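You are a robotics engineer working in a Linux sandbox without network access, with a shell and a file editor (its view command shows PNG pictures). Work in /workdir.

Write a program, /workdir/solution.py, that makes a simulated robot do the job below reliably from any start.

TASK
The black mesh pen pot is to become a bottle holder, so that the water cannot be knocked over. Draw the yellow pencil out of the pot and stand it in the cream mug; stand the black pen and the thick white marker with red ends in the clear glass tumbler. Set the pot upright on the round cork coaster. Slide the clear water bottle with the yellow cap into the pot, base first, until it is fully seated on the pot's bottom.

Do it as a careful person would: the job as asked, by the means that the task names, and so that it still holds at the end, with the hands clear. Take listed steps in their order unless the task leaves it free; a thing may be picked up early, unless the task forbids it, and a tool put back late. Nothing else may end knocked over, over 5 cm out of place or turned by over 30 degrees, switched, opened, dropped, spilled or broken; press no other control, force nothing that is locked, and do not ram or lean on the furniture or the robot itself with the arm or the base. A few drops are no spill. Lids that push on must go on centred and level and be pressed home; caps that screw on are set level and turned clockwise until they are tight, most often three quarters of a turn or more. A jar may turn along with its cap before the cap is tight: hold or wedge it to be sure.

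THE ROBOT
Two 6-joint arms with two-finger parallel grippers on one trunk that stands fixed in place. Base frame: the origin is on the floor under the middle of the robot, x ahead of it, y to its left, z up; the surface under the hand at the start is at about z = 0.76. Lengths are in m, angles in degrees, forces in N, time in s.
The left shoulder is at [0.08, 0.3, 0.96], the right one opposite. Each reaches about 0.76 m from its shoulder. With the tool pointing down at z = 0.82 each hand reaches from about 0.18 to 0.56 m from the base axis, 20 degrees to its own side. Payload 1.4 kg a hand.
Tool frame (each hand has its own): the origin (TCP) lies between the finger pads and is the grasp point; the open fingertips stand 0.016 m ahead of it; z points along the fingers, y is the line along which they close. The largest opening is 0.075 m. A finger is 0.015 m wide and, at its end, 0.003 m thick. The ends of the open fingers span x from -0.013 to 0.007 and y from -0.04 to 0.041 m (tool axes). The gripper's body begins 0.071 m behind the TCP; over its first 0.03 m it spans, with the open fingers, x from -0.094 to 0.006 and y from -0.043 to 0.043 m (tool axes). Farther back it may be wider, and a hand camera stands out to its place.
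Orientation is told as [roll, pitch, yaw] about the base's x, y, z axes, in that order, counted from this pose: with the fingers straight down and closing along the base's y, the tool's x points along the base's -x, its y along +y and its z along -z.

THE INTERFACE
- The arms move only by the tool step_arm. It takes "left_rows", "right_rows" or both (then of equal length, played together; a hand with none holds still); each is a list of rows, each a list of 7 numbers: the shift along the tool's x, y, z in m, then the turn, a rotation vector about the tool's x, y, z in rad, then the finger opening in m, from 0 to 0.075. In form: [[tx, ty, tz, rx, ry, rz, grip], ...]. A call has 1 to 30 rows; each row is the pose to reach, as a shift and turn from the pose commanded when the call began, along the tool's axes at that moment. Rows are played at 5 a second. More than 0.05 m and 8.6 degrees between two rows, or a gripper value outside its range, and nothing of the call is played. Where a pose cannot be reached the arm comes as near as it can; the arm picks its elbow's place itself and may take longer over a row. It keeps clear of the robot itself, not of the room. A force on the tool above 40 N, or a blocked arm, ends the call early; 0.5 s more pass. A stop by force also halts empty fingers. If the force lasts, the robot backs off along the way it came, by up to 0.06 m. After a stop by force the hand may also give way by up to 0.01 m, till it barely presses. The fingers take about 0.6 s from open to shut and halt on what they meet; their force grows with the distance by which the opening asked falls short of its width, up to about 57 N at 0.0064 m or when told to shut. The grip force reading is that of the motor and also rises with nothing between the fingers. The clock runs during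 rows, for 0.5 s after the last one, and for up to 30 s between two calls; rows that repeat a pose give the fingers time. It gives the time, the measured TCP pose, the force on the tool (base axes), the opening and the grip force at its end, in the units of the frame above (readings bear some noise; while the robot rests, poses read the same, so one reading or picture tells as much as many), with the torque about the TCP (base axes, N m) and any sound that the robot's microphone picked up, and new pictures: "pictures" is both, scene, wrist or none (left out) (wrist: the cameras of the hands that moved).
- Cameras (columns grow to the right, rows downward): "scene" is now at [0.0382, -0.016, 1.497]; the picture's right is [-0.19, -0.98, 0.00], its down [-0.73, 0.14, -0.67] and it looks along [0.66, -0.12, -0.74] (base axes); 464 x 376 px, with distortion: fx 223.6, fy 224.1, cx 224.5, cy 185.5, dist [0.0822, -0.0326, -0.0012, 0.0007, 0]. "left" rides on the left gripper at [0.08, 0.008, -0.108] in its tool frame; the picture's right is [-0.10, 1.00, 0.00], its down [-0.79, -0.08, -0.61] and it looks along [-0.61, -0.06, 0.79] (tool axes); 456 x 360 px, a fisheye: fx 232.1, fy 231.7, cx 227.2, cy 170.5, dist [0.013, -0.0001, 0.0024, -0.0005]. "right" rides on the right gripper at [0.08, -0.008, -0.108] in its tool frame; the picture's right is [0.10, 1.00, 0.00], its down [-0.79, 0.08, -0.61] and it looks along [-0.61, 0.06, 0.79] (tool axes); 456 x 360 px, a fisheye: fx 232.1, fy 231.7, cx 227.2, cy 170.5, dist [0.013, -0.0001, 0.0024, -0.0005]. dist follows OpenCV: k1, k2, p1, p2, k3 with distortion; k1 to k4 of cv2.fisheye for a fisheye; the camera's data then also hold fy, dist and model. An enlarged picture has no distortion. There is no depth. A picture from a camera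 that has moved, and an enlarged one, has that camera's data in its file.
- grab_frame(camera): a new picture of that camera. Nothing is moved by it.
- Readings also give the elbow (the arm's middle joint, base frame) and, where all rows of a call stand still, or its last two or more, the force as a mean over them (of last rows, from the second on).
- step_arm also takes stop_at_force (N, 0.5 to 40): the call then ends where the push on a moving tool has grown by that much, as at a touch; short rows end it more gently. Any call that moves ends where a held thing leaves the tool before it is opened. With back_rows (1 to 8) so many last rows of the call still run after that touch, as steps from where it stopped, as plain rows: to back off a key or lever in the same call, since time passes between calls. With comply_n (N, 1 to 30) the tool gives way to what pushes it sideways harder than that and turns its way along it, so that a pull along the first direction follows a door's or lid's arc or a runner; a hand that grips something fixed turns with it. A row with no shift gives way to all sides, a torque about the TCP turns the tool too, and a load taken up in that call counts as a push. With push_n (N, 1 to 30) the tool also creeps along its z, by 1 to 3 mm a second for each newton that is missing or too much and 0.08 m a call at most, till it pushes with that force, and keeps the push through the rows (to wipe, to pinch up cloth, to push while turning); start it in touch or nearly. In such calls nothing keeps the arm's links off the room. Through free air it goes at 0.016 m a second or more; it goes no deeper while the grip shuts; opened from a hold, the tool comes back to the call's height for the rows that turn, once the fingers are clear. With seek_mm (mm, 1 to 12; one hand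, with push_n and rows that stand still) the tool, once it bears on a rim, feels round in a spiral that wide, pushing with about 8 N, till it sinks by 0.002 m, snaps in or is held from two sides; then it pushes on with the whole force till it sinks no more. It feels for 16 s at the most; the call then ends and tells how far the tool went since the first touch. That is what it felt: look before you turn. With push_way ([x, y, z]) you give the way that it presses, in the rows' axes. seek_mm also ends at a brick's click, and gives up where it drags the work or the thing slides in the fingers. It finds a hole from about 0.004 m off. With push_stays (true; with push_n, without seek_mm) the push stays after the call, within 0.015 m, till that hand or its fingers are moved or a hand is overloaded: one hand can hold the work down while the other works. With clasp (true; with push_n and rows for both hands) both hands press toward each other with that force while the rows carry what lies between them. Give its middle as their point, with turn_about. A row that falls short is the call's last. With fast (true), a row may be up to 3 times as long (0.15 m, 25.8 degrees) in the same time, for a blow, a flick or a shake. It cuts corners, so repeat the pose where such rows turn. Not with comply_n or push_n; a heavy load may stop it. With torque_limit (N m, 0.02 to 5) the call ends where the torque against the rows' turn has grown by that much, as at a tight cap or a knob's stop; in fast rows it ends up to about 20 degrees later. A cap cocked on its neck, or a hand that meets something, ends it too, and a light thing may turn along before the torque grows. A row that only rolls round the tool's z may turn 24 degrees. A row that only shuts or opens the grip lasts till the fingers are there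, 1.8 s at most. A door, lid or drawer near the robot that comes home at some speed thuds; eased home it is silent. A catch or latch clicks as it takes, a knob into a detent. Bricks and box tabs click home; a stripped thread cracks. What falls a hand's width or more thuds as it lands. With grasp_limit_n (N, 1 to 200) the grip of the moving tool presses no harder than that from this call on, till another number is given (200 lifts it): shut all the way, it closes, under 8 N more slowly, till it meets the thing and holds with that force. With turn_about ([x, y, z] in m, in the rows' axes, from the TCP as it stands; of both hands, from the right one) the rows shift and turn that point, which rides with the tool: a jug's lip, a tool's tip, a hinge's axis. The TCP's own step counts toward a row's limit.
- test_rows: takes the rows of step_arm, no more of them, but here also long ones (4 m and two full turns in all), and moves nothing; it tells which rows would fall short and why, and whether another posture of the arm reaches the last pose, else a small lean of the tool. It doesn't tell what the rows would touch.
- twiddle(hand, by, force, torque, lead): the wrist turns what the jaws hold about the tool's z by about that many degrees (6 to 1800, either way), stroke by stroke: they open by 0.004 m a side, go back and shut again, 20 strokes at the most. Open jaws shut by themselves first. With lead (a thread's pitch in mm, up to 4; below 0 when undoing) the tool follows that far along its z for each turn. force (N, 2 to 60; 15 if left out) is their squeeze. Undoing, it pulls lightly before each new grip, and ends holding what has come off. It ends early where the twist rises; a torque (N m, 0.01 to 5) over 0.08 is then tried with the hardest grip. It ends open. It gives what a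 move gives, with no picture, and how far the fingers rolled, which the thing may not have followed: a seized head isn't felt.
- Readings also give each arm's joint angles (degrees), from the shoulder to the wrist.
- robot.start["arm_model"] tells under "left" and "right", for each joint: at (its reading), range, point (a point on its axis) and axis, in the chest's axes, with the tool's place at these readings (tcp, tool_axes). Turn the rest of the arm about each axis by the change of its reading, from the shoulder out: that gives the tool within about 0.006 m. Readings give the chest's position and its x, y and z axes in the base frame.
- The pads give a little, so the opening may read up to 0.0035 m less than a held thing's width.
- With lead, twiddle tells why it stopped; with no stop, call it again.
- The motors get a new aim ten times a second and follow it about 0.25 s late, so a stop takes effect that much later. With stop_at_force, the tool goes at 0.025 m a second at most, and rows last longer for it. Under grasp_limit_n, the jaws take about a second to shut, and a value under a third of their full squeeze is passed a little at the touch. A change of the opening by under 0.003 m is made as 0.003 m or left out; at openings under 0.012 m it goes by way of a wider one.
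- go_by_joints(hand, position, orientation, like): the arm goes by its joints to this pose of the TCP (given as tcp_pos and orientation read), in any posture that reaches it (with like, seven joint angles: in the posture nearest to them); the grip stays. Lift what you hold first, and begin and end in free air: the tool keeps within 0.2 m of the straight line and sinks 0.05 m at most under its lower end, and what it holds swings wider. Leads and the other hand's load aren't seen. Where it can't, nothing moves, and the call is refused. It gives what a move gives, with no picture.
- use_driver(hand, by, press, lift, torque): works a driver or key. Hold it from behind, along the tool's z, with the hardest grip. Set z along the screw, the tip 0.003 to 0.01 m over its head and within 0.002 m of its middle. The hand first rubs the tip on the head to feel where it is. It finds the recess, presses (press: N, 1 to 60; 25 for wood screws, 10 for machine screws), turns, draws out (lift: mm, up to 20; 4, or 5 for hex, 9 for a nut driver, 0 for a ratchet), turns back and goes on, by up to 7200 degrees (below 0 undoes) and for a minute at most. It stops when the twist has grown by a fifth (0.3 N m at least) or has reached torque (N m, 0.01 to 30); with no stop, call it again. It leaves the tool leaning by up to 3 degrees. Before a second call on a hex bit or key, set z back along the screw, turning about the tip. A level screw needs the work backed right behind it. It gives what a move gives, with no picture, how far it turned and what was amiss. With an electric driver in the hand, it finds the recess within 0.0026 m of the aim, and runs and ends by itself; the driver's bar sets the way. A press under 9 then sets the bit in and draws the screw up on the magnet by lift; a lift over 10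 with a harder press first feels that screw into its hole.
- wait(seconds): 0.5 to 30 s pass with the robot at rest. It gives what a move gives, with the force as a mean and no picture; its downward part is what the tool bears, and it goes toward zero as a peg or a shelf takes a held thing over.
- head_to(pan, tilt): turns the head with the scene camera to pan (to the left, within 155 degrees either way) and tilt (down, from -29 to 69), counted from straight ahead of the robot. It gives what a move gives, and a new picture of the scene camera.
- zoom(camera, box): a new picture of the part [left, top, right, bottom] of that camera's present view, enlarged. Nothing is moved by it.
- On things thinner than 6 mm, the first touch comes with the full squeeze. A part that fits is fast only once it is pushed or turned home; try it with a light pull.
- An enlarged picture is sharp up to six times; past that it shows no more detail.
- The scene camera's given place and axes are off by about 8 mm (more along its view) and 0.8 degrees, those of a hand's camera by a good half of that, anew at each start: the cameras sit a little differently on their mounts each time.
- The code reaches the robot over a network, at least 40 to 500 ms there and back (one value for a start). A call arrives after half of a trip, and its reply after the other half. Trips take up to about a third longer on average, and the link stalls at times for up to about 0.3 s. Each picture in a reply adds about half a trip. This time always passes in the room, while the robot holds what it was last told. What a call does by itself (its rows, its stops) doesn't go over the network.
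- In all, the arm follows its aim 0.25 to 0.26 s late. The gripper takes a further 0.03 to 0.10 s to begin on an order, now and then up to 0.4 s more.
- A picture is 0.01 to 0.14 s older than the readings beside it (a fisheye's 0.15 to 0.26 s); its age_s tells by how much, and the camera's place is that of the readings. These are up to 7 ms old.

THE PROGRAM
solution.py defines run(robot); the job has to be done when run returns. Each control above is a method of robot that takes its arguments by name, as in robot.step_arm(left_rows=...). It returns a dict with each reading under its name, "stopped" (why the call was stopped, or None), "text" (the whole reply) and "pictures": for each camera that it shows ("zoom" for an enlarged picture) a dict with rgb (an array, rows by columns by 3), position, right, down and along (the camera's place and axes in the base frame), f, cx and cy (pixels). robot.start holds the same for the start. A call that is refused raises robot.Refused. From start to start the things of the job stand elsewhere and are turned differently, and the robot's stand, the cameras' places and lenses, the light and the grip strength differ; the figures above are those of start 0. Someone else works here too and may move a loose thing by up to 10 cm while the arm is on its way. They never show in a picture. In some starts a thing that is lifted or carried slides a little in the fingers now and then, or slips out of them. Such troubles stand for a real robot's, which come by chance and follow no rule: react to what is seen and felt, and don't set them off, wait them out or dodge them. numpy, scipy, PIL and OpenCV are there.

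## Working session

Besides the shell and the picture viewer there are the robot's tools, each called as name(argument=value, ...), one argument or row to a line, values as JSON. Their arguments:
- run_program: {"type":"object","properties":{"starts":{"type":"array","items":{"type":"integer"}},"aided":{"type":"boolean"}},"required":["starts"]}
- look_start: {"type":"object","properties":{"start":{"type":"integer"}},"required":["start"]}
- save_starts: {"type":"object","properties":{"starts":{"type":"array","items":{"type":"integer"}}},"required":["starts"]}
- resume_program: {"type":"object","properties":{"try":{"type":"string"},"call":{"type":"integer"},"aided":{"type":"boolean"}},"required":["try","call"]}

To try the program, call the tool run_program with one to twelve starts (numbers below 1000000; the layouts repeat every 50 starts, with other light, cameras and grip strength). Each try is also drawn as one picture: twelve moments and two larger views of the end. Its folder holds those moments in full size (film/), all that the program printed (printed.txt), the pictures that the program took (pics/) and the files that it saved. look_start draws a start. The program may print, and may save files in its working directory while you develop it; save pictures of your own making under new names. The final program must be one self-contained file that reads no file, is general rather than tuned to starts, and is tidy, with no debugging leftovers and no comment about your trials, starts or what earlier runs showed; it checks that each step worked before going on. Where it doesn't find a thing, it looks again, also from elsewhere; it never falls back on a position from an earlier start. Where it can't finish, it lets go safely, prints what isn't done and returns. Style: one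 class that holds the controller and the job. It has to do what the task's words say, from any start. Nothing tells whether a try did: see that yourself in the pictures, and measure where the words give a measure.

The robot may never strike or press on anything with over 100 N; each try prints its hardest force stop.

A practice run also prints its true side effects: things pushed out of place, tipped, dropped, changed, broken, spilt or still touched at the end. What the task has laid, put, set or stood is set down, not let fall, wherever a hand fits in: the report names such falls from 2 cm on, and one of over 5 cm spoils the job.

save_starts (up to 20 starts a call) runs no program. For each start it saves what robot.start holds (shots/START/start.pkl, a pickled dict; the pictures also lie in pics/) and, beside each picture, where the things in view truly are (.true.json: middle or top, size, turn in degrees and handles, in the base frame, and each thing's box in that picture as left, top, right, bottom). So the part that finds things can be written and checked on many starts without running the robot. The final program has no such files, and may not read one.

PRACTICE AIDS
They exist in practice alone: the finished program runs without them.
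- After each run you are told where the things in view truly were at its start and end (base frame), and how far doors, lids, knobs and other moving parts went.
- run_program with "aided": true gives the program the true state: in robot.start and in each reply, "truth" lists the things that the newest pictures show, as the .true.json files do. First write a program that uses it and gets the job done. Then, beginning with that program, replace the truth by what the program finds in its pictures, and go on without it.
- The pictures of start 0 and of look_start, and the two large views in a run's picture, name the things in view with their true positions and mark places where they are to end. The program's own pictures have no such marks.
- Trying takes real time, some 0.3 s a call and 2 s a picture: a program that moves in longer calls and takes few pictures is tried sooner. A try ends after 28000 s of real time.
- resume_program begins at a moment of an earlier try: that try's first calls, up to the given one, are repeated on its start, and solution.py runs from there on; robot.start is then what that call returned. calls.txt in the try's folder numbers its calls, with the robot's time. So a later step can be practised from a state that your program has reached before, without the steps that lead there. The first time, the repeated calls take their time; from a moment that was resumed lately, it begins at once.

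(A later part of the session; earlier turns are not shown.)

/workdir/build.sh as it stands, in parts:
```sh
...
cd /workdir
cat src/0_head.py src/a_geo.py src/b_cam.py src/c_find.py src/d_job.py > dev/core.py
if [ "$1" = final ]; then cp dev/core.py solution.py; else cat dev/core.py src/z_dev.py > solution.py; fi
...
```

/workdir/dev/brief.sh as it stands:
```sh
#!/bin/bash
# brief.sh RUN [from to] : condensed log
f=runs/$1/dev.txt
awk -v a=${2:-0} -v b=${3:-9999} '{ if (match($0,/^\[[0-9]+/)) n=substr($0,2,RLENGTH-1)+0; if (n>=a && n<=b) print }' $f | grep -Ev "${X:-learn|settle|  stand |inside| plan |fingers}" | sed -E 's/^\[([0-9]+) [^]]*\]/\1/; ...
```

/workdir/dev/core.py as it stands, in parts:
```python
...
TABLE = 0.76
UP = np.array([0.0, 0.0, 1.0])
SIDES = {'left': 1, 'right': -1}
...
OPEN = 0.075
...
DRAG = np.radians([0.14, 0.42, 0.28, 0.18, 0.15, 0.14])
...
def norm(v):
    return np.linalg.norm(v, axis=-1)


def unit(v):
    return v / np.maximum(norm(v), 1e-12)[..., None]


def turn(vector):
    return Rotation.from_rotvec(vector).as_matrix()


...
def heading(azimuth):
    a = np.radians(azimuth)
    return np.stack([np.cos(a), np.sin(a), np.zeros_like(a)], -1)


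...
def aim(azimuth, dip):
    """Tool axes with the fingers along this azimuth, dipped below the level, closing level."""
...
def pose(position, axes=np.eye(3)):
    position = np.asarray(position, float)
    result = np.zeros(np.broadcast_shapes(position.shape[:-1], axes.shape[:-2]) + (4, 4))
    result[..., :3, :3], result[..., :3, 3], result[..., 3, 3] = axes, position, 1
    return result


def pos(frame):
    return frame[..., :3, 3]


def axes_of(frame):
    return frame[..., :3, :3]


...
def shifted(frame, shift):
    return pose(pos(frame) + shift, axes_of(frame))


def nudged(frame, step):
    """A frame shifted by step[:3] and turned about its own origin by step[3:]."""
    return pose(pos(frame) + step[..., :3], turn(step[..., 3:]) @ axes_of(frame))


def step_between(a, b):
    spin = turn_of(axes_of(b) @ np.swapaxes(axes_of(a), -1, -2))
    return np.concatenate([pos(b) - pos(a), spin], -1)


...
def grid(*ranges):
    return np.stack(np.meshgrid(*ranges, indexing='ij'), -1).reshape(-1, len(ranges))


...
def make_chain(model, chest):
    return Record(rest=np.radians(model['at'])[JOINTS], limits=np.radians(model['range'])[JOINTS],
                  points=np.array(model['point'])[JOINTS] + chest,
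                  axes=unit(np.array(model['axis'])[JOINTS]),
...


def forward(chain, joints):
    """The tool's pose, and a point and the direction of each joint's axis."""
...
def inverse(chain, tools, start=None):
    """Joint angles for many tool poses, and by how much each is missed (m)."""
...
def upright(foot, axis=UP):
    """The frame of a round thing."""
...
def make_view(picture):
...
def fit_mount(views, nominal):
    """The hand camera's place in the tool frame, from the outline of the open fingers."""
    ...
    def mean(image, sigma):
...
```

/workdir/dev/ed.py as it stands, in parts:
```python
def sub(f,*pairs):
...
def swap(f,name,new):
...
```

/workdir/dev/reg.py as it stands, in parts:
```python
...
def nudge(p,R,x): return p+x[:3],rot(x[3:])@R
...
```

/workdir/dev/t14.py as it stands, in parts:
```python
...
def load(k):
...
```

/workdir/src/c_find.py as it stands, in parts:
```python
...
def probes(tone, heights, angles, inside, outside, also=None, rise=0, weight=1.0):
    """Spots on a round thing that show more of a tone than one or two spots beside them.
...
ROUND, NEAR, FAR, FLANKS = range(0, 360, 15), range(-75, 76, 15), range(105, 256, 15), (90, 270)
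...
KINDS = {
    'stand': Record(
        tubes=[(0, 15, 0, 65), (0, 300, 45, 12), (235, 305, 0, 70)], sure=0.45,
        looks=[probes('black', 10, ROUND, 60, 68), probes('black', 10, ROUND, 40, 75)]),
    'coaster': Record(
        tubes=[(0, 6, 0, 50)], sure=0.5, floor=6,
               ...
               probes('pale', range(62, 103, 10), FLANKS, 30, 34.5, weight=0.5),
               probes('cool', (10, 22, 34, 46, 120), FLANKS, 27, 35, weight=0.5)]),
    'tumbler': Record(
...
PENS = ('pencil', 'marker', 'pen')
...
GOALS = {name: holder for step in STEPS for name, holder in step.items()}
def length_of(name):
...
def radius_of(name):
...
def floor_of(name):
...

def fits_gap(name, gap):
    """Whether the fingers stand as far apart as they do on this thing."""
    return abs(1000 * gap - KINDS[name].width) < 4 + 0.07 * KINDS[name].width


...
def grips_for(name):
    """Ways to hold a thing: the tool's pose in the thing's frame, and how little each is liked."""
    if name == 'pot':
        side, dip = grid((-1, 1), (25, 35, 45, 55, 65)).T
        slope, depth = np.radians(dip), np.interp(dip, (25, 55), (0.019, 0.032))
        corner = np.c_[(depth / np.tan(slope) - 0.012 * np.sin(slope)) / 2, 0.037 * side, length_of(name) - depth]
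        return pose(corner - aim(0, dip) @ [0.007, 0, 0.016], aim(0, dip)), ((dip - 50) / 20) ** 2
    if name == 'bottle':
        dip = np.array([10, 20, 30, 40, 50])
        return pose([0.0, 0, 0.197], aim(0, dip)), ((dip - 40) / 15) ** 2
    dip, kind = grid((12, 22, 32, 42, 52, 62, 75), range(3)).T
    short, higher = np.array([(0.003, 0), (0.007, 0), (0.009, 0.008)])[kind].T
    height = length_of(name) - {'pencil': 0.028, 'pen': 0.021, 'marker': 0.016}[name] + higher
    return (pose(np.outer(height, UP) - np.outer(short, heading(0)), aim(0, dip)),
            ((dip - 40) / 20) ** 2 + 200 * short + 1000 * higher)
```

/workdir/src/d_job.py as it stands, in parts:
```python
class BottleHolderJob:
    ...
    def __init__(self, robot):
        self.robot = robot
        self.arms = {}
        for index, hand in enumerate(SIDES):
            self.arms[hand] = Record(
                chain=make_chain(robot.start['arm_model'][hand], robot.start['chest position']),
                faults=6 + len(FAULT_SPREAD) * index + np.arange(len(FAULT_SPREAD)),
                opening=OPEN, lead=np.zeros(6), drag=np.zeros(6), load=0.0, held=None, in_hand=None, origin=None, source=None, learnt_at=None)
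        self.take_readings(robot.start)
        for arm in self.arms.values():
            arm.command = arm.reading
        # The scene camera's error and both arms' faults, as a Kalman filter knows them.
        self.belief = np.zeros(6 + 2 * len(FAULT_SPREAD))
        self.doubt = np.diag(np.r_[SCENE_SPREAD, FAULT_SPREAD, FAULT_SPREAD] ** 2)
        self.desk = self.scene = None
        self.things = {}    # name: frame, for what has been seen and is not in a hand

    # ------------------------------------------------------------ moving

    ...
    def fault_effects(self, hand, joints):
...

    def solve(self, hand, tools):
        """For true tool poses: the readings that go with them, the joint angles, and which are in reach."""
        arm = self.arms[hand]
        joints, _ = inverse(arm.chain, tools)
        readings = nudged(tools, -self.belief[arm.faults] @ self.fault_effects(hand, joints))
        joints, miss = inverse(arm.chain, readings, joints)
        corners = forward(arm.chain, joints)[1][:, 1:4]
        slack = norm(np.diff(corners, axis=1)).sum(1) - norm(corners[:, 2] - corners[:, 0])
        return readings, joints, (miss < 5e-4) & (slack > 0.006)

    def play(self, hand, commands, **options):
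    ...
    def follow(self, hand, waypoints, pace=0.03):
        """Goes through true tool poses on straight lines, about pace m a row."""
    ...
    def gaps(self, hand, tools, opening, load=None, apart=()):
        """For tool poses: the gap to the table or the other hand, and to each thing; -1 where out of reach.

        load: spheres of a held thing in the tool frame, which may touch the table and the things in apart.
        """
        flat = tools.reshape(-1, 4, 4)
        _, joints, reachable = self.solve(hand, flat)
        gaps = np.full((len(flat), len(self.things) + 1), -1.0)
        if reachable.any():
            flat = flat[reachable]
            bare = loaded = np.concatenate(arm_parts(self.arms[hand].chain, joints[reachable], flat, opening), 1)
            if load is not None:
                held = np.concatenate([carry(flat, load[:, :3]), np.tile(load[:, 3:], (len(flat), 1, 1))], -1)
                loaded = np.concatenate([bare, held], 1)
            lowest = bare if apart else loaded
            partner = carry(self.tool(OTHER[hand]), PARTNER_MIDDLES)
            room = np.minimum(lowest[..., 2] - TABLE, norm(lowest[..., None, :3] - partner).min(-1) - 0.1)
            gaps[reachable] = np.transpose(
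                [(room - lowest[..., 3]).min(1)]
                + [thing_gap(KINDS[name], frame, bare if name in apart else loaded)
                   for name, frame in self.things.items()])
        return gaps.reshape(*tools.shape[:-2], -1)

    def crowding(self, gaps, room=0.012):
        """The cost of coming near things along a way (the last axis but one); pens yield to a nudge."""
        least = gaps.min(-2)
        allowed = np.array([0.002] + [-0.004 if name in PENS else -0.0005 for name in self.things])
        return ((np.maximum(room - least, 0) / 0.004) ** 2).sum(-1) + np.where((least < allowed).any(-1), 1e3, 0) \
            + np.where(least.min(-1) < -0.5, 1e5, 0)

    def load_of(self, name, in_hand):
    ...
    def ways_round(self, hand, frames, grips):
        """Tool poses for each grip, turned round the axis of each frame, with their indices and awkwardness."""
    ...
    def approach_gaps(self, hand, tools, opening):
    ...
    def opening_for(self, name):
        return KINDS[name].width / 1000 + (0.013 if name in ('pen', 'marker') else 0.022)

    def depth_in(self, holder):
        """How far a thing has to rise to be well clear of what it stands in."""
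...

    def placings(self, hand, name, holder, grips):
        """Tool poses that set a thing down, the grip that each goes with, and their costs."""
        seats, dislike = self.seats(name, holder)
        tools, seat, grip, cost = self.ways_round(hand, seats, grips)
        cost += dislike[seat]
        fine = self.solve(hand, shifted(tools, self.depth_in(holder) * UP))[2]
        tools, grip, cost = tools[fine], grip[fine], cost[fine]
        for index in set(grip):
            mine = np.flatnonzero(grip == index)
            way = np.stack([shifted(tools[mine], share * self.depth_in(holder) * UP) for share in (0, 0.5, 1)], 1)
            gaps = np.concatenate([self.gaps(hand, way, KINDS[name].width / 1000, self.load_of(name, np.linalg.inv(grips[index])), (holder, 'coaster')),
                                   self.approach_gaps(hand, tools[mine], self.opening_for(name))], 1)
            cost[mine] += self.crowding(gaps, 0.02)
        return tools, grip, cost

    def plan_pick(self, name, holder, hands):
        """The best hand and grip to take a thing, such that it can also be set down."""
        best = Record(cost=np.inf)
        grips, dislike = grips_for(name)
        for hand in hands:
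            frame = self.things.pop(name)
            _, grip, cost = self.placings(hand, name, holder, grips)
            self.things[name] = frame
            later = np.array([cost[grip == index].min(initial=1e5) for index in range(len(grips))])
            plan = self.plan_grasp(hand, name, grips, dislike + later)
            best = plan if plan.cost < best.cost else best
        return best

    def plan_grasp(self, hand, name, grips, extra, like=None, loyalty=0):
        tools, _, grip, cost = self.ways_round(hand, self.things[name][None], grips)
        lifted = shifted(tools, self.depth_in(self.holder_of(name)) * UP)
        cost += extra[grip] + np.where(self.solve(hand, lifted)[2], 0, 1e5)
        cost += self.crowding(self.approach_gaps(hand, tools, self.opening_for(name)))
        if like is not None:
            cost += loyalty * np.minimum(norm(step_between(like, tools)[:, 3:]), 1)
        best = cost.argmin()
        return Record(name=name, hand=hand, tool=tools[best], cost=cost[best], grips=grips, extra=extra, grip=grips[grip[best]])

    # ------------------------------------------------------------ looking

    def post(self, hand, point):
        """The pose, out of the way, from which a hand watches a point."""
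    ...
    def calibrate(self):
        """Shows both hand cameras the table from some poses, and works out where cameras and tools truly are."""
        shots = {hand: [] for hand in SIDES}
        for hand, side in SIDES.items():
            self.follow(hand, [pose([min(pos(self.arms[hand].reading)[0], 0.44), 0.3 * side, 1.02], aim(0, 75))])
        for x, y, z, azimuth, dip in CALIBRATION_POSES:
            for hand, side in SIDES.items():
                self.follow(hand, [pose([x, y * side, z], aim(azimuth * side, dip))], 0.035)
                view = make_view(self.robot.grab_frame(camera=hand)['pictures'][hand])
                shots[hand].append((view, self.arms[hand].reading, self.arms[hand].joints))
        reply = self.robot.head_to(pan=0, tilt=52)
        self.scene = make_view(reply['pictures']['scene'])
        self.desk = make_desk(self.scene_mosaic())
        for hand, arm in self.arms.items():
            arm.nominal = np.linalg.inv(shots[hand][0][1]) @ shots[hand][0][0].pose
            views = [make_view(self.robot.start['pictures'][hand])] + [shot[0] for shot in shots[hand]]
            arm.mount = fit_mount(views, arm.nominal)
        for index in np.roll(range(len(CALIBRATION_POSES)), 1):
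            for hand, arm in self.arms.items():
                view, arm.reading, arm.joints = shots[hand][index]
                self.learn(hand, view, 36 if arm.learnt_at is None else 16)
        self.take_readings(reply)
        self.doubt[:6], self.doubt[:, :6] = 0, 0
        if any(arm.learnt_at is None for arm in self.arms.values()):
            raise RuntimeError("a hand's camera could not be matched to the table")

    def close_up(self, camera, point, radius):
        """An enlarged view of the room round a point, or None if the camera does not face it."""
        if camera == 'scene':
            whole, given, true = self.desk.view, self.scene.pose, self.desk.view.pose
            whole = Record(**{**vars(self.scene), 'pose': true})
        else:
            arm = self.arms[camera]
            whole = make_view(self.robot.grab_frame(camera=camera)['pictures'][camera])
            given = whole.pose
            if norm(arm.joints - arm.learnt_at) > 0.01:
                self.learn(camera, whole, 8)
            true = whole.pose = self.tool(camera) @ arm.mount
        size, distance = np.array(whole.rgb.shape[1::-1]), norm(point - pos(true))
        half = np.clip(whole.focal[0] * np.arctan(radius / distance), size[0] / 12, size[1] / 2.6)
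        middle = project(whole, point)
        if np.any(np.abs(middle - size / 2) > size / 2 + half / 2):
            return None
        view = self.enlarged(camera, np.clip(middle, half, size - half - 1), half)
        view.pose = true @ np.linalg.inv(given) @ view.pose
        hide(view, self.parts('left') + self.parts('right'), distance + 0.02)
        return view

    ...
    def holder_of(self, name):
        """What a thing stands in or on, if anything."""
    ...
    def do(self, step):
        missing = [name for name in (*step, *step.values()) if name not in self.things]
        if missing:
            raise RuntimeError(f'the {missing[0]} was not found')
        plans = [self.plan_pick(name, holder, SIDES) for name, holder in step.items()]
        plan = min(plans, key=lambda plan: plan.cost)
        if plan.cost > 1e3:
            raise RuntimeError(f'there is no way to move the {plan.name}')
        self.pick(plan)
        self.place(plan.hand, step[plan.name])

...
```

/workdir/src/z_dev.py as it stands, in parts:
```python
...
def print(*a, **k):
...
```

```bash
cd /workdir; ls shots | tr '\n' ' '; ls shots/0 shots/0/pics; cat > dev/t33.py <<'EOF'
import sys, pickle, json, glob
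sys.path.insert(0,'dev')
from core import *
np.set_printoptions(precision=0, suppress=True, linewidth=220)
NAMES={'pen pot':'pot','water bottle':'bottle','mug':'mug','tumbler':'tumbler'}
for k in range(40):
    try: s=pickle.load(open(f'shots/{k}/start.pkl','rb'))
    except Exception as e: continue
    T={}
    for f in glob.glob(f'shots/{k}/pics/*.true.json'):
        d=json.load(open(f))
        for a in (d if isinstance(d,list) else d.get('things',d)):
            T[a['name']]=a
    out=[]
    for n in ('water bottle','pen pot','mug','tumbler','coaster'):
        a=T.get(n); out.append('%s %s'%(n[-6:], np.array(a['centre'][:2])*1000 if a else None))
    print(k, np.array(s['left_tcp_pos'])*1000, np.array(s['right_tcp_pos'])*1000, *out)
EOF
python3 dev/t33.py
```

```text
0 1 10 11 12 13 14 15 16 17 18 19 2 20 21 22 23 24 25 26 27 29 3 30 31 32 33 34 35 36 37 38 39 4 5 6 7 8 9 shots/0:
pics
start.pkl

shots/0/pics:
000_left.json
000_left.png
000_left.true.json
000_right.json
000_right.png
000_right.true.json
000_scene.json
000_scene.png
000_scene.true.json
0 [397. 299. 884.] [ 394. -301.  884.] bottle [ 524. -266.] en pot [453.  53.] mug [497. 199.] umbler [637. 178.] oaster [642. -32.]
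1 [397. 299. 885.] [ 399. -301.  884.] bottle [ 586. -176.] en pot [466.  80.] mug [458. 309.] umbler [659. 132.] oaster [609. -24.]
2 [398. 298. 884.] [ 303. -300.  884.] bottle [ 484. -292.] en pot [521.  83.] mug [656. 307.] umbler [686.  99.] oaster [ 617. -129.]
3 [399. 303. 886.] [ 499. -299.  882.] bottle [ 392. -225.] en pot [403. -26.] mug [436. 188.] umbler [565. 100.] oaster [ 548. -173.]
4 [398. 301. 885.] [ 305. -302.  884.] bottle [ 483. -322.] en pot [538.  48.] mug [503. 241.] umbler [679.  66.] oaster [ 658. -107.]
5 [397. 300. 885.] [ 398. -300.  884.] bottle [ 581. -251.] en pot [535.  31.] mug [660. 236.] umbler [675.  -3.] oaster [ 527. -133.]
6 [399. 300. 886.] [ 305. -300.  885.] bottle [ 491. -294.] en pot [470. 162.] mug [514. 289.] umbler [586.  72.] oaster [ 563. -122.]
7 [394. 300. 893.] [ 398. -298.  885.] bottle [ 475. -135.] en pot [446. 161.] mug [505. 310.] umbler [597. 114.] oaster [ 627. -104.]
8 [398. 299. 885.] [ 395. -302.  885.] bottle [ 483. -104.] en pot [573.  97.] mug [538. 232.] umbler [719. 102.] oaster [647. -56.]
9 [399. 298. 887.] [ 399. -300.  885.] bottle [ 528. -266.] en pot [492.  -6.] mug [608. 327.] umbler [650.  42.] oaster [700. -90.]
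10 [397. 302. 886.] [ 398. -300.  884.] bottle [ 620. -210.] en pot [448.  43.] mug [569. 213.] umbler [641.  20.] oaster [ 453. -125.]
11 [398. 299. 886.] [ 398. -300.  884.] bottle [ 615. -163.] en pot [459.  95.] mug [527. 246.] umbler [666.  53.] oaster [ 494. -139.]
12 [396. 303. 886.] [ 398. -300.  885.] bottle [ 595. -251.] en pot [529.  79.] mug [554. 328.] umbler [721.  72.] oaster [ 641. -113.]
13 [393. 298. 889.] [ 396. -303.  884.] bottle [ 570. -166.] en pot [610. 127.] mug [476. 279.] umbler [634. 251.] oaster [584.   3.]
14 [397. 302. 886.] [ 306. -303.  884.] bottle [ 419. -264.] en pot [396. -53.] mug [416. 170.] umbler [612.  83.] oaster [569. -84.]
15 [398. 299. 888.] [ 398. -299.  887.] bottle [ 511. -326.] en pot [451.  74.] mug [558. 258.] umbler [569.  37.] oaster [448. -56.]
16 [398. 301. 887.] [ 305. -300.  884.] bottle [ 468. -334.] en pot [442. -30.] mug [501. 224.] umbler [554.  14.] oaster [ 629. -126.]
17 [397. 301. 885.] [ 398. -303.  885.] bottle [467. -17.] en pot [485.  97.] mug [482. 307.] umbler [600. 214.] oaster [626. -83.]
18 [396. 300. 885.] [ 397. -300.  884.] bottle [ 504. -127.] en pot [489.  48.] mug [658. 299.] umbler [644. 126.] oaster [707. -31.]
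19 [398. 301. 886.] [ 398. -301.  885.] bottle [446. -49.] en pot [463.  79.] mug [470. 322.] umbler [618.  52.] oaster [ 478. -165.]
20 [396. 300. 887.] [ 397. -300.  884.] bottle [437. -91.] en pot [477.  26.] mug [548. 298.] umbler [639. 139.] oaster [ 622. -186.]
21 [399. 300. 885.] [ 398. -300.  884.] bottle [ 433. -167.] en pot [462.  71.] mug [480. 211.] umbler [626. 143.] oaster [618.  11.]
22 [398. 298. 885.] [ 397. -300.  885.] bottle [ 469. -151.] en pot [480. 125.] mug [475. 392.] umbler [633. 151.] oaster [559. -11.]
23 [398. 300. 886.] [ 398. -300.  884.] bottle [ 492. -141.] en pot [491.  84.] mug [561. 277.] umbler [647. 116.] oaster [620. -95.]
24 [397. 301. 885.] [ 305. -301.  884.] bottle [ 473. -237.] en pot [461.  97.] mug [502. 214.] umbler [638. 156.] oaster [633. -80.]
25 [399. 298. 886.] [ 397. -299.  884.] bottle [ 459. -199.] en pot [568.  59.] mug [454. 212.] umbler [614. 215.] oaster [597. -75.]
26 [397. 300. 885.] [ 398. -300.  885.] bottle [ 413. -156.] en pot [388. 119.] mug [450. 286.] umbler [575.  65.] oaster [ 608. -110.]
27 [398. 300. 885.] [ 307. -303.  885.] bottle [ 431. -230.] en pot [405.  34.] mug [515. 246.] umbler [521.  21.] oaster [ 579. -124.]
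29 [397. 303. 886.] [ 307. -300.  885.] bottle [ 500. -235.] en pot [423. 103.] mug [566. 260.] umbler [575. 103.] oaster [ 472. -110.]
30 [399. 303. 885.] [ 306. -302.  884.] bottle [ 481. -337.] en pot [445.  67.] mug [554. 225.] umbler [600.  47.] oaster [ 588. -226.]
31 [398. 300. 885.] [ 306. -302.  884.] bottle [ 493. -252.] en pot [496.   9.] mug [596. 195.] umbler [643.  20.] oaster [ 669. -181.]
32 [393. 298. 889.] [ 396. -300.  884.] bottle [ 637. -180.] en pot [521. -50.] mug [554. 335.] umbler [701. 109.] oaster [675. -60.]
33 [400. 300. 886.] [ 396. -300.  884.] bottle [ 494. -141.] en pot [441. -18.] mug [462. 314.] umbler [478. 125.] oaster [633. -42.]
34 [398. 300. 885.] [ 397. -301.  885.] bottle [ 462. -110.] en pot [386.  78.] mug [420. 254.] umbler [581. 233.] oaster [568.  33.]
35 [397. 300. 887.] [ 395. -303.  886.] bottle [ 523. -331.] en pot [489. -67.] mug [547. 256.] umbler [638.  13.] oaster [ 594. -204.]
36 [400. 297. 885.] [ 398. -303.  884.] bottle [ 602. -206.] en pot [490.  42.] mug [507. 214.] umbler [678. 225.] oaster [680. -14.]
37 [398. 297. 886.] [ 398. -299.  884.] bottle [385. -86.] en pot [419.  67.] mug [563. 239.] umbler [564.  85.] oaster [ 577. -111.]
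38 [398. 298. 885.] [ 396. -300.  885.] bottle [ 607. -157.] en pot [453.  77.] mug [460. 261.] umbler [654. 107.] oaster [635. -43.]
39 [397. 300. 885.] [ 307. -300.  885.] bottle [ 484. -267.] en pot [444.  58.] mug [563. 192.] umbler [571.  59.] oaster [551. -68.]
```

```bash
cd /workdir; ls runs | tail -12; cat > dev/t34.py <<'EOF'
import sys, pickle, glob
sys.path.insert(0,'dev')
from core import *
from scipy.optimize import least_squares
np.set_printoptions(precision=2, suppress=True, linewidth=220)
def paths(run):
    L=pickle.load(open(run+'/log.pkl','rb')); s=L['start']; out={}
    for h in SIDES:
        ch=make_chain(s['arm_model'][h], s['chest position'])
        M=[m for m in L['moves'] if m[0]==h]
        # command at end of each call
        C=np.array([m[1] for m in M]); Rd=np.array([m[2] for m in M]); J=np.array([m[3] for m in M])
        qc,_=inverse(ch,C,J); qr,_=inverse(ch,Rd,J)
        out[h]=(ch,qc,qr,[m[4] for m in M],[m[6] for m in M])
    return out
if __name__=='__main__':
  for run in sorted(glob.glob('runs/020_*')):
    P=paths(run)
    for h,(ch,qc,qr,held,n) in P.items():
        d=np.degrees(qc-qr); mv=np.degrees(np.diff(qr,axis=0,prepend=qr[:1]))
        free=np.array([x not in('pot','bottle') for x in held])
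        row=[];bias=[];sc=[]
        for j in range(6):
            small=free&(np.abs(mv).max(1)<25)
            up=d[small&(mv[:,j]>0.15),j]; dn=d[small&(mv[:,j]<-0.15),j]
            row.append((np.median(up)-np.median(dn))/2 if len(up)>1 and len(dn)>1 else np.nan); bias.append((np.median(up)+np.median(dn))/2 if len(up)>1 and len(dn)>1 else np.nan)
        print(run[-8:],h[0],len(d),np.array(row),np.array(bias))
EOF
python3 dev/t34.py
```

```text
018_start0
019_start5
020_start10
020_start11
020_start12
020_start13
020_start14
020_start15
020_start16
020_start17
020_start18
020_start9
_start10 l 70 [0.32 0.77 0.3  0.34 0.27 0.2 ] [-0.02 -0.21  0.08 -0.22 -0.08 -0.02]
_start10 r 64 [0.23 0.57 0.48 0.3  0.39 0.06] [ 0.04 -0.06 -0.05 -0.   -0.18  0.09]
_start11 l 89 [0.18 0.77 0.27 0.26 0.22 0.18] [-0.02 -0.24  0.09 -0.22 -0.04 -0.05]
_start11 r 40 [0.2  0.44 0.42 0.36 0.39 0.14] [ 0.14 -0.02  0.03 -0.12  0.02  0.12]
_start12 l 58 [0.17 0.45 0.29 0.19 0.42 0.3 ] [-0.03 -0.02  0.1  -0.19 -0.14 -0.03]
_start12 r 59 [0.2  0.45 0.43 0.33 0.26 0.22] [-0.09  0.02 -0.03 -0.03 -0.15 -0.02]
_start13 l 79 [0.15 0.92 0.25 0.43 0.17 0.23] [-0.04 -0.31 -0.06 -0.31  0.02 -0.03]
_start13 r 17 [ 0.32  0.32  0.5   0.4   0.51 -0.14] [ 0.05 -0.04  0.04 -0.19  0.06  0.23]
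_start14 l 43 [0.19 0.49 0.38 0.38 0.39 0.23] [-0.05  0.13 -0.08 -0.15 -0.02  0.06]
_start14 r 83 [0.22 0.66 0.34 0.32 0.23 0.07] [ 0.01 -0.18 -0.11 -0.09  0.07  0.07]
_start15 l 63 [0.18 0.66 0.36 0.31 0.15 0.19] [-0.05 -0.28 -0.06 -0.07 -0.04  0.01]
_start15 r 53 [0.15 0.53 0.34 0.42 0.25 0.07] [ 0.   -0.19 -0.04 -0.08 -0.09  0.04]
_start16 l 72 [0.17 0.57 0.31 0.31 0.18 0.13] [-0.05 -0.02 -0.08 -0.03 -0.18 -0.03]
_start16 r 63 [0.19 0.4  0.32 0.47 0.38 0.15] [ 0.07 -0.01 -0.2  -0.08 -0.03  0.14]
_start17 l 62 [0.12 0.57 0.45 0.34 0.22 0.16] [ 0.05 -0.01 -0.05 -0.2   0.11  0.08]
_start17 r 55 [0.26 0.45 0.26 0.35 0.46 0.19] [ 0.08  0.14 -0.24 -0.11 -0.08  0.09]
_start18 l 67 [0.24 0.66 0.31 0.25 0.22 0.25] [-0.07 -0.09  0.19 -0.23 -0.09 -0.  ]
_start18 r 84 [0.2  0.38 0.42 0.05 0.29 0.12] [ 0.06 -0.2   0.03  0.36  0.04 -0.  ]
0_start9 l 70 [0.13 0.81 0.42 0.38 0.14 0.26] [ 0.03 -0.2   0.08 -0.23 -0.06 -0.03]
0_start9 r 64 [ 0.1   0.37  0.45  0.52  0.27 -0.06] [-0.04 -0.07  0.12 -0.2   0.03  0.02]
```

```bash
cd /workdir; cat > dev/t35.py <<'EOF'
import sys, pickle, glob
sys.path.insert(0,'dev')
from core import *
from scipy.optimize import least_squares
np.set_printoptions(precision=2, suppress=True, linewidth=220)
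def data(run,h):
    L=pickle.load(open(run+'/log.pkl','rb')); s=L['start']
    ch=make_chain(s['arm_model'][h], s['chest position']); out=[]
    prev=None
    for m in L['moves']:
        if m[0]!=h: continue
        k,kw,rep=L['calls'][m[6]-1]
        rows=np.array(kw[h+'_rows']); S=pose(rows[:,:3],turn(rows[:,3:6]))
        C=m[1]@np.linalg.inv(S[-1])@S
        qc,_=inverse(ch,C,np.tile(m[3],(len(C),1))); qr=inverse(ch,m[2][None],m[3][None])[0][0]
        tool,pts,ax=forward(ch,qr)
        lever=(ax*np.cross(pos(tool)-pts,UP)).sum(-1)
        J=np.cross(ax,pos(tool)-pts)
        out.append(Record(qc=qc,qr=qr,lever=lever,held=m[4],J=J,n=m[6],stop=rep['stopped'],z=pos(m[2])[2]))
    return out
def sim(D,p):
    d,b=p[:6],p[6:12]; res=[]; q=D[0].qr
    for a in D[1:]:
        for c in a.qc: q=np.clip(q,c-b-d,c-b+d)
        res.append(a.qr-q); q=a.qr
    return np.array(res)
if __name__=='__main__':
  for run in sorted(glob.glob('runs/020_*'))[:int(sys.argv[1])]:
    for h in SIDES:
        D=data(run,h); free=np.array([a.held not in('pot','bottle') and not a.stop for a in D]); free=free[1:]&free[:-1]
        J=np.array([a.J for a in D[1:]])[free]
        f=lambda p: sim(D,p)[free]
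        r=least_squares(lambda p:f(p).ravel(),np.r_[DRAG,np.zeros(6)],loss='soft_l1',f_scale=0.001,x_scale=0.001)
        e0=np.einsum('nj,njk->nk',f(np.r_[DRAG,np.zeros(6)]),J)*1000; e1=np.einsum('nj,njk->nk',f(r.x),J)*1000
        print(run[-7:],h[0],np.degrees(r.x[:6]),np.degrees(r.x[6:]),'mm',np.sqrt((e0**2).mean(0)),np.sqrt((e1**2).mean(0)),'deg',np.degrees(np.sqrt((f(r.x)**2).mean(0))))
EOF
python3 dev/t35.py 6
```

```text
start10 l [0.28 0.64 0.41 0.47 0.4  0.31] [-0.01 -0.12  0.1  -0.17 -0.13 -0.02] mm [1.02 0.78 3.09] [0.75 0.63 2.25] deg [0.14 0.28 0.24 0.26 0.18 0.16]
start10 r [0.22 0.59 0.52 0.33 0.45 0.2 ] [ 0.02 -0.04 -0.1   0.   -0.03 -0.02] mm [0.76 0.71 2.28] [0.69 0.6  1.37] deg [0.13 0.24 0.23 0.26 0.18 0.13]
start11 l [0.2  0.82 0.37 0.29 0.31 0.28] [-0.02 -0.24  0.07 -0.18 -0.01 -0.05] mm [0.83 0.92 3.36] [0.87 0.88 2.09] deg [0.12 0.29 0.41 0.33 0.16 0.16]
start11 r [0.21 0.47 0.47 0.43 0.42 0.21] [ 0.14 -0.02  0.01 -0.11  0.03  0.08] mm [1.04 1.07 1.76] [0.9  0.87 1.53] deg [0.15 0.23 0.28 0.19 0.17 0.15]
start12 l [0.19 0.41 0.39 0.45 0.45 0.34] [-0.01  0.07  0.02  0.01 -0.07 -0.05] mm [0.77 0.5  2.62] [0.63 0.53 2.64] deg [0.09 0.31 0.32 0.34 0.14 0.15]
start12 r [0.21 0.45 0.47 0.35 0.36 0.27] [-0.08 -0.   -0.05 -0.03 -0.11  0.03] mm [0.99 0.56 1.83] [1.   0.55 2.12] deg [0.09 0.22 0.24 0.28 0.19 0.18]
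start13 l [0.15 0.94 0.47 0.58 0.38 0.36] [-0.02 -0.27 -0.1  -0.26  0.03  0.  ] mm [3.49 1.2  8.4 ] [3.12 1.15 7.05] deg [0.12 0.78 1.01 1.03 0.22 0.38]
start13 r [0.29 0.32 0.52 0.47 0.41 0.16] [ 0.04 -0.04  0.01 -0.19 -0.04  0.01] mm [0.82 0.55 1.1 ] [0.48 0.34 0.8 ] deg [0.09 0.27 0.25 0.29 0.16 0.27]
start14 l [0.18 0.58 0.45 0.45 0.42 0.3 ] [-0.01  0.02 -0.11 -0.12 -0.01  0.04] mm [1.46 0.99 2.49] [0.88 0.95 1.78] deg [0.18 0.22 0.28 0.28 0.18 0.2 ]
start14 r [0.24 0.64 0.42 0.38 0.42 0.3 ] [-0.05 -0.08 -0.13 -0.08 -0.03 -0.08] mm [1.04 0.81 2.65] [0.78 0.74 1.74] deg [0.13 0.23 0.2  0.28 0.17 0.16]
start15 l [0.18 0.62 0.42 0.42 0.27 0.25] [-0.04 -0.17 -0.07  0.   -0.08 -0.05] mm [1.21 0.7  3.73] [1.1  0.71 2.98] deg [0.13 0.38 0.22 0.23 0.16 0.18]
start15 r [0.14 0.6  0.41 0.43 0.36 0.19] [ 0.02 -0.11 -0.13 -0.09 -0.03 -0.  ] mm [1.91 0.82 3.67] [1.93 0.78 2.48] deg [0.19 0.33 0.31 0.45 0.21 0.27]
```

```bash
cd /workdir; X='learn|  stand (stand|mug|tumbler|coaster|bottle)' dev/brief.sh 020_start13 120 175 | head -50; grep -h -B3 LIFTED runs/0{14,20}*/dev.txt | grep -E 'fingers' | awk '{print $NF}' | sort -n | tr '\n' ' '
```

```text
127 stand pot [611.2 125.8 0. ] tilt 0 q 1.64 1 107520
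131 inside pencil pot [612.3 159.4 3. ] tilt 9 q 0.26 3
131 inside pencil mug [476.6 282.6 9.7] tilt 11 q 2.19 3
131 inside marker pot [636.5 137.7 2.9] tilt 29 q 0.52 3
131 inside marker tumbler [639.5 237.4 15. ] tilt 10 q 2.09 3
131 inside pen pot [614.6 160.1 3.2] tilt 33 q 1.18 3
131 inside pen tumbler [664.7 232.3 15.3] tilt 36 q 0.45 3
131 STOCK [{'pen': 'tumbler'}, {'pot': 'coaster'}, {'bottle': 'pot'}]
131 plan pen left cost 28.9 [607.6 91.6 872.6] az -0 dip 28
131 plan pen right cost 52.5 [607.4 90.6 871.9] az 6 dip 23
131 PICK pen left
133 fingers left 0.024 gap 0.0231
134 settle [-0.8 0.1 -0.5 -0.2 0.5 -0. ] lead [ 0.3 0.1 0.2 0.1 -0.1 0. ]
139 stand pot [607.9 126.2 0. ] tilt 0 q 1.24 3 8649
139 inside pen pot [610.6 159. 2.9] tilt 34 q 1.34 3
139 plan pen left cost 24.2 [604.5 92.4 864. ] az 0 dip 27
141 settle [ 0.9 0.3 0.4 -0.1 -0. 0.1] lead [ 1.1 0. 0.3 -0. -0.3 -0.1]
144 settle [-0.2 -0.9 0. -0. -0.1 -0. ] lead [-1.1 -0.1 -1.5 0.4 0.2 -0.2]
 TRUE move pot [-10. 4. 2.] tilt 3 call 145
145 fingers left 0.0 gap 0.0097
 TRUE move pot [-6. 3. 96.] tilt 4 call 146
 TRUE move pot [ 3. 0. 14.] tilt 3 call 147
148 settle [-0.5 -0.4 -2.5 0. 0.4 -0.2] lead [ 2.7 -2. 15.8 -0.5 -2.2 0. ]
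148 LIFTED gap 0.0087
149 plan place ('left', 'tumbler') [633. 278.8 901.7] az 37 dip 27
 TRUE move marker [13. 7. 0.] tilt 103 call 150
 TRUE move pot [ 26. 133. 9.] tilt 37 call 150
151 settle [ 0.5 -0.4 0.2 -0.2 0. -0.1] lead [ 2.4 0.2 8.4 0. -1.5 0.4]
156 stand pot [640.4 226.7 0. ] tilt 0 q 0.65 3 8649
156 stand pot [621.6 136.8 0. ] tilt 0 q 0.05 3 49
156 MISS pot
156 inside marker tumbler [631.9 237.1 15.3] tilt 18 q 1.24 3
156 held pen q 1.66 change [ 5.9 8.7 -13.8 -0.1 -1.5 5.3] [619. 256.6 120.5] tilt 5
156 centre [621.7 262. 191.2] true [625. 267. 189.] z [0.878, 1.021]
156 plan place ('left', 'tumbler') [644.7 291.4 900.2] az 28 dip 27
 TRUE move marker [-6. 12. -7.] tilt 113 call 157
 TRUE move pot [ 11. 11. -19.] tilt 40 call 157
 TRUE move pot [ 3. 0. 11.] tilt 41 call 158
159 settle [ 0.1 -0.2 -0.2 -0.2 -0.1 -0.3] lead [ 3.7 -0.4 18.2 -0.1 -3. -0.2]
164 stand pot [627.7 227.3 0. ] tilt 0 q 0.68 3 8649
164 stand pot [604.1 131.6 0. ] tilt 0 q 0.08 3 49
164 MISS pot
164 inside marker tumbler [613.9 260.2 16.2] tilt 31 q 1.72 3
164 held pen q 1.55 change [-2.5 0.4 8.7 -0.4 -3.3 0.7] [642.4 267. 116.4] tilt 7
164 centre [639.7 275.3 186.9] true [639. 277. 187.] z [0.876, 1.017]
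164 plan place ('left', 'tumbler') [666.6 280.3 900.4] az 21 dip 34
 TRUE move pot [ 8. -10. 1.] tilt 37 call 165
165 settle [-2.5 0.1 -0.2 -0.1 -0. -0.2] lead [ 1.8 -0.2 9.1 -0.1 -1.5 -0.1]
170 stand pot [626.7 228. 0. ] tilt 0 q 0.49 3 8649
170 stand pot [603.9 131.3 0. ] tilt 0 q 0.07 3 49
0.0048 0.0054 0.0056 0.0059 0.006 0.006 0.006 0.0061 0.0061 0.0061 0.0062 0.0063 0.0063 0.0063 0.0063 0.0063 0.0064 0.0065 0.0065 0.0065 0.0065 0.0065 0.0065 0.0068 0.0068 0.0069 0.007 0.007 0.0073 0.0081 0.0083 0.0088 0.0088 0.0088 0.0088 0.0088 0.0089 0.0089 0.0089 0.0089 0.009 0.0091 0.0091 0.0091 0.0108 0.0112 0.0157 0.0158 0.0158 0.0159 0.0159 0.0159 0.0159 0.016 0.016 0.016 0.016 0.016 0.016 0.0161 0.0161 0.0161 0.0291 0.0294 0.0294 0.0296 0.0296 0.0297 0.0298 0.0299 0.0299 0.0301 0.0301 0.0585 0.0594 0.0596 0.0596 0.0598 
```

```bash
cd /workdir; for r in runs/014_* runs/020_*; do echo -n "$r: "; awk '/PICK/{n=$4; p=1} p&&/inside/&&$4==n{t=$0} /LIFTED/{p=0; if(n!="pot"&&n!="bottle"){match(t,/tilt [0-9]+/); printf "%s %s gap %s | ", n, substr(t,RSTART,RLENGTH), $NF}}' $r/dev.txt; echo; done; X='learn|  stand |inside|settle' dev/brief.sh 020_start16 | grep -B6 -A6 -E 'TEXT' | head -30
```

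```text
runs/014_start0: pencil tilt 8 gap 0.0059 | marker tilt 0 gap 0.0159 | pen tilt 7 gap 0.0089 | 
runs/014_start4: pencil tilt 8 gap 0.0065 | marker tilt 1 gap 0.016 | pen tilt 7 gap 0.0088 | 
runs/014_start5: pencil tilt 8 gap 0.0063 | marker tilt 1 gap 0.0158 | pen tilt 5 gap 0.0112 | 
runs/014_start6: pencil tilt 8 gap 0.006 | pen tilt 8 gap 0.0108 | marker tilt 0 gap 0.016 | 
runs/014_start7: pencil tilt 7 gap 0.0068 | marker tilt 1 gap 0.016 | pen tilt 6 gap 0.0088 | 
runs/014_start8: pencil tilt 8 gap 0.0062 | marker tilt 0 gap 0.016 | pen tilt 6 gap 0.0088 | 
runs/020_start10: pencil tilt 8 gap 0.006 | marker tilt 1 gap 0.0159 | pen tilt 7 gap 0.0089 | 
runs/020_start11: pencil tilt 8 gap 0.0063 | marker tilt 1 gap 0.016 | pen tilt 6 gap 0.009 | 
runs/020_start12: pencil tilt 7 gap 0.0065 | marker tilt 1 gap 0.0161 | pen tilt 5 gap 0.0088 | 
runs/020_start13: pencil tilt 7 gap 0.0064 | marker tilt 0 gap 0.0161 | pen tilt 34 gap 0.0087 | 
runs/020_start14: pencil tilt 8 gap 0.0065 | marker tilt 1 gap 0.0159 | pen tilt 8 gap 0.0089 | 
runs/020_start15: pencil tilt 8 gap 0.0063 | marker tilt 1 gap 0.0157 | pen tilt 5 gap 0.0091 | 
runs/020_start16: pencil tilt 8 gap 0.0065 | marker tilt 1 gap 0.0158 | pen tilt 7 gap 0.0091 | 
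runs/020_start17: pencil tilt 6 gap 0.0068 | marker tilt 2 gap 0.016 | pen tilt 5 gap 0.0088 | 
runs/020_start18: pencil tilt 8 gap 0.0063 | marker tilt 1 gap 0.0159 | pen tilt 6 gap 0.0089 | 
runs/020_start9: pencil tilt 8 gap 0.0065 | marker tilt 1 gap 0.0159 | pen tilt 8 gap 0.0091 | 
178 PICK pot right
180 fingers right 0.03 gap 0.03
187 plan pot right cost 1.0 [469.4 -63.1 846.6] az 32 dip 45
193 fingers right 0.0 gap 0.0061
194 LIFTED gap 0.0061
195 plan place ('right', 'coaster') [ 657.3 -159.3 854.8] az 32 dip 44
 TEXT 196 t: 311.9 right joints allow a turn about the tool's z of: [140.0, -100.0] stopped in row 15 (right hand): the held thing left the tool; the commanded pose is no
PRINT Setback: the pot slipped out of the fingers.
208 STOCK [{'pot': 'coaster'}, {'bottle': 'pot'}]
208 plan pot left cost 100002.2 [ 544.9 -137.3 849.6] az -40 dip 35
208 plan pot right cost 1.0 [ 578.8 -141. 846.6] az 16 dip 45
208 PICK pot right
210 fingers right 0.03 gap 0.03
```

```bash
cd /workdir; cat dev/ed.py; cp -r src dev/src_020; cat > /tmp/e1.py <<'EOF'
import sys; sys.path.insert(0,'dev')
from ed import *
D='src/d_job.py'
sub(D, """                opening=OPEN, lead=np.zeros(6), drag=np.zeros(6), load=0.0, held=None, in_hand=None, origin=None, source=None, learnt_at=None)
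""", """                opening=OPEN, lead=np.zeros(6), drag=np.zeros(6), load=0.0, mount=None, learnt_at=None,
                held=None, in_hand=None, origin=None, source=None)
""")
sub(D, """        self.things = {}    # name: frame, for what has been seen and is not in a hand
""", """        self.things = {}    # name: frame, for what has been seen and is not in a hand
        self.tried = []     # (name, grip) of the picks that went wrong
""")
swap(D, 'solve', '''    def solve(self, hand, tools):
        """For true tool poses: the readings and joint angles that go with them, and the reach to spare."""
        arm = self.arms[hand]
        joints, _ = inverse(arm.chain, tools)
        readings = nudged(tools, -self.belief[arm.faults] @ self.fault_effects(hand, joints))
        joints, miss = inverse(arm.chain, readings, joints)
        corners = forward(arm.chain, joints)[1][:, 1:4]
        slack = norm(np.diff(corners, axis=1)).sum(1) - norm(corners[:, 2] - corners[:, 0])
        return readings, joints, np.where(miss < 5e-4, slack - 0.006, -1)
''')
swap(D, 'settle', '''    def lead_on(self, hand, goal, lift=0.5):
        """Leads the command on by what the soft joints have left to go; lift is the share for the height."""
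        arm, most = self.arms[hand], np.repeat([0.025, 0.08], 3)
        error = step_between(self.tool(hand), goal)
        arm.lead = np.clip(arm.lead + error * [0.7, 0.7, lift, 0.7, 0.7, 0.7], -most, most)

    def settle(self, hand, goal, tolerance=0.0012):
        for _ in range(4):
            if norm(step_between(self.tool(hand), goal) * [1, 1, 0.5, 0.15, 0.15, 0.15]) < tolerance:
                return
            self.lead_on(hand, goal)
            self.follow(hand, [goal], 0.01)

    def lower(self, hand, goal):
        """Brings the held thing straight down in short moves, the shorter while it is off its line."""
        arm = self.arms[hand]
        height = pos(self.tool(hand))[2] - pos(goal)[2]
        while height > 0.001:
            off = norm((pos(self.tool(hand) @ arm.in_hand) - pos(goal @ arm.in_hand))[:2])
            height = max(height - np.interp(off, (0.001, 0.003), (0.012, 0.003)), 0)
            self.follow(hand, [shifted(goal, height * UP)], 0.004)
            self.lead_on(hand, shifted(goal, height * UP), 0.4)
''')
sub(D, """        _, joints, reachable = self.solve(hand, flat)
""", """        _, joints, spare = self.solve(hand, flat)
        reachable = spare > 0
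""")
swap(D, 'crowding', '''    def crowding(self, gaps, room=0.012):
        """The cost of coming near things along a way (the last axis but one); pens yield to a nudge."""
        least, firm = gaps.min(-2), np.array([True] + [name not in PENS for name in self.things])
        allowed = np.r_[0.002, np.where(firm[1:], -0.0005, -0.004)]
        cost = (np.maximum(room - least, 0) / 0.004) ** 2 + 40 * firm * np.exp(-np.maximum(least, 0) / 0.003)
        return cost.sum(-1) + 1e3 * (least < allowed).any(-1) + 1e5 * (least.min(-1) < -0.5)
''')
swap(D, 'seats', '''    def way_out(self, name):
        """The shift that draws a thing clear of its holder, between its own axis and the vertical."""
        holder = self.holder_of(name)
        way = UP + axes_of(self.things[name])[:, 2] * (holder is not None)
        return self.depth_in(holder) * way / way[2]

    def seats(self, hand, name, holder):
        """The frames in which a thing may be left in or on a holder (None: the table), and their costs."""
        if holder is None:
            steps = grid((0, 0.05, 0.1), (-0.1, -0.05, 0, 0.05, 0.1), [0])
            feet = (pos(self.arms[hand].origin) + steps) * [1, 1, 0] + TABLE * UP
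            lying = upright(feet + 0.02 * UP, heading(180))
            return lying if name in PENS else upright(feet), 300 * norm(steps)
        floor = pos(self.things[holder]) + floor_of(holder) * UP
        if name not in PENS:
            return upright(floor)[None], np.zeros(1)
        lean, way = grid((9, 20), range(0, 360, 45)).T
        depth, slope = length_of(holder) - floor_of(holder), np.tan(np.radians(lean))
        out = KINDS[holder].bore / 1000 - radius_of(name) - 0.005 - depth * slope
        return (upright(floor + out[:, None] * heading(way) + 0.003 * UP, unit(slope[:, None] * heading(way) + UP)),
                (lean - 9) / 4)
''')
swap(D, 'placings', '''    def placings(self, hand, name, holder, grips):
        """Tool poses that set a thing down, the grip that each goes with, and their costs."""
        seats, dislike = self.seats(hand, name, holder)
        tools, seat, grip, cost = self.ways_round(hand, seats, grips)
        rise = self.depth_in(holder) * UP
        spare = self.solve(hand, shifted(tools, rise))[2]
        cost += dislike[seat] + KINDS[name].weight * (np.maximum(0.04 - spare, 0) / 0.015) ** 2
        tools, grip, cost = tools[spare > 0], grip[spare > 0], cost[spare > 0]
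        for index in set(grip):
            mine = np.flatnonzero(grip == index)
            way = np.stack([shifted(tools[mine], share * rise) for share in (0, 0.5, 1)], 1)
            load = self.load_of(name, np.linalg.inv(grips[index]))
            down = self.gaps(hand, way, width_of(name), load, (holder, GOALS.get(holder)))
            away = self.approach_gaps(hand, tools[mine], self.opening_for(name))
            cost[mine] += self.crowding(np.concatenate([down, away], 1), 0.02)
        return tools, grip, cost
''')
sub(D, """        grips, dislike = grips_for(name)
        for hand in hands:
""", """        grips, dislike = grips_for(name)
        dislike = dislike + [15 * self.tried.count((name, index)) for index in range(len(grips))]
        for hand in SIDES:
""")
sub(D, "def plan_pick(self, name, holder, hands):", "def plan_pick(self, name, holder):")
sub(D, "self.plan_pick(name, holder, SIDES)", "self.plan_pick(name, holder)")
swap(D, 'plan_grasp', '''    def plan_grasp(self, hand, name, grips, extra, like=None, loyalty=0):
        """The best tool pose on a thing, with an extra cost for each grip and for turning away from like."""
        tools, _, grip, cost = self.ways_round(hand, self.things[name][None], grips)
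        cost += extra[grip] + 1e5 * (self.solve(hand, shifted(tools, self.way_out(name)))[2] < 0)
        shut = self.gaps(hand, tools[:, None], width_of(name))
        shut[..., 1 + list(self.things).index(name)] = 1
        cost += self.crowding(np.concatenate([self.approach_gaps(hand, tools, self.opening_for(name)), shut], 1))
        if like is not None:
            cost += loyalty * np.minimum(norm(step_between(like, tools)[:, 3:]), 1)
        best = cost.argmin()
        return Record(name=name, hand=hand, tool=tools[best], cost=cost[best], grips=grips, extra=extra,
                      grip=grip[best])
''')
sub(D, "return KINDS[name].width / 1000 + (0.013", "return width_of(name) + (0.013")
sub('src/c_find.py', '''def fits_gap(name, gap):
    """Whether the fingers stand as far apart as they do on this thing."""
    return abs(1000 * gap - KINDS[name].width) < 4 + 0.07 * KINDS[name].width
''', '''def width_of(name):
    return KINDS[name].width / 1000
''')
sub('src/c_find.py', "dip = np.array([10, 20, 30, 40, 50])", "dip = np.array([0, 10, 20, 30, 40, 50])")
sub('src/c_find.py', "((dip - 40) / 15) ** 2", "((dip - 35) / 15) ** 2")
sub('src/c_find.py', """               probes('cool', (10, 22, 34, 46, 120), FLANKS, 27, 35, weight=0.5)]),""",
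"""               probes('cool', (10, 22, 34, 46, 120), FLANKS, 27, 35, weight=0.5),
               probes('cool', 61, NEAR, 32, 32, rise=-7, weight=0.5)]),""")
sub(D, """        for hand, side in SIDES.items():
            self.follow(hand, [pose([min(pos(self.arms[hand].reading)[0], 0.44), 0.3 * side, 1.02], aim(0, 75))])
""", """        for hand, side in SIDES.items():
            back = shifted(self.tool(hand), [-0.02, 0, 0])
            self.follow(hand, [back, pose([min(pos(back)[0], 0.44), 0.3 * side, 1.02], aim(0, 75))], 0.02)
""")
sub(D, """            arm.nominal = np.linalg.inv(shots[hand][0][1]) @ shots[hand][0][0].pose
            views = [make_view(self.robot.start['pictures'][hand])] + [shot[0] for shot in shots[hand]]
            arm.mount = fit_mount(views, arm.nominal)
""", """            views = [make_view(self.robot.start['pictures'][hand])] + [shot[0] for shot in shots[hand]]
            arm.mount = fit_mount(views, np.linalg.inv(shots[hand][0][1]) @ views[1].pose)
""")
sub(D, """            whole, given, true = self.desk.view, self.scene.pose, self.desk.view.pose
""", """            given, true = self.scene.pose, self.desk.view.pose
""")
EOF
python3 /tmp/e1.py; grep -n "fits_gap" src/*
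```

```text
def sub(f,*pairs):
    p='/workdir/src/'+f; s=open(p).read()
    for a,b in zip(pairs[::2],pairs[1::2]):
        assert s.count(a)==1,(s.count(a),a)
        s=s.replace(a,b)
    open(p,'w').write(s)
def swap(f,name,new):
    "replace a whole def (method or function)"
    import re
    p='/workdir/src/'+f; s=open(p).read()
    m=re.search(r'^( *)def %s\(.*?(?=\n\n+(?:\1| {0,4})(?:def |# ---|class |[A-Z]+[, ])|\Z)'%name,s,re.S|re.M); assert m,name
    ind=len(m.group(1)); L=s[m.start():].split('\n'); n=1
    while n<len(L) and (not L[n].strip() or len(L[n])-len(L[n].lstrip())>ind): n+=1
    while not L[n-1].strip(): n-=1
    open(p,'w').write(s[:m.start()]+'\n'.join([new.strip('\n')]+L[n:]))
src/c_find.py:165:def fits_gap(name, gap):
src/d_job.py:487:        if not fits_gap(name, arm.gap):Traceback (most recent call last):
  File "/tmp/e1.py", line 4, in <module>
    sub(D, """                opening=OPEN, lead=np.zeros(6), drag=np.zeros(6), load=0.0, held=None, in_hand=None, origin=None, source=None, learnt_at=None)
    ~~~^^^^^^^^^^^^^^^^^^^^^^^^^^^^^^^^^^^^^^^^^^^^^^^^^^^^^^^^^^^^^^^^^^^^^^^^^^^^^^^^^^^^^^^^^^^^^^^^^^^^^^^^^^^^^^^^^^^^^^^^^^^^^^^^^^^^^^^^^^^^^^^^^^^^^
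    """, """                opening=OPEN, lead=np.zeros(6), drag=np.zeros(6), load=0.0, mount=None, learnt_at=None,
    ^^^^^^^^^^^^^^^^^^^^^^^^^^^^^^^^^^^^^^^^^^^^^^^^^^^^^^^^^^^^^^^^^^^^^^^^^^^^^^^^^^^^^^^^^^^^^^^^^^^^^^^^^^^^^^^
                    held=None, in_hand=None, origin=None, source=None)
                    ^^^^^^^^^^^^^^^^^^^^^^^^^^^^^^^^^^^^^^^^^^^^^^^^^^
    """)
    ^^^^
  File "/workdir/dev/ed.py", line 2, in sub
    p='/workdir/src/'+f; s=open(p).read()
                           ~~~~^^^
FileNotFoundError: [Errno 2] No such file or directory: '/workdir/src/src/d_job.py'
```

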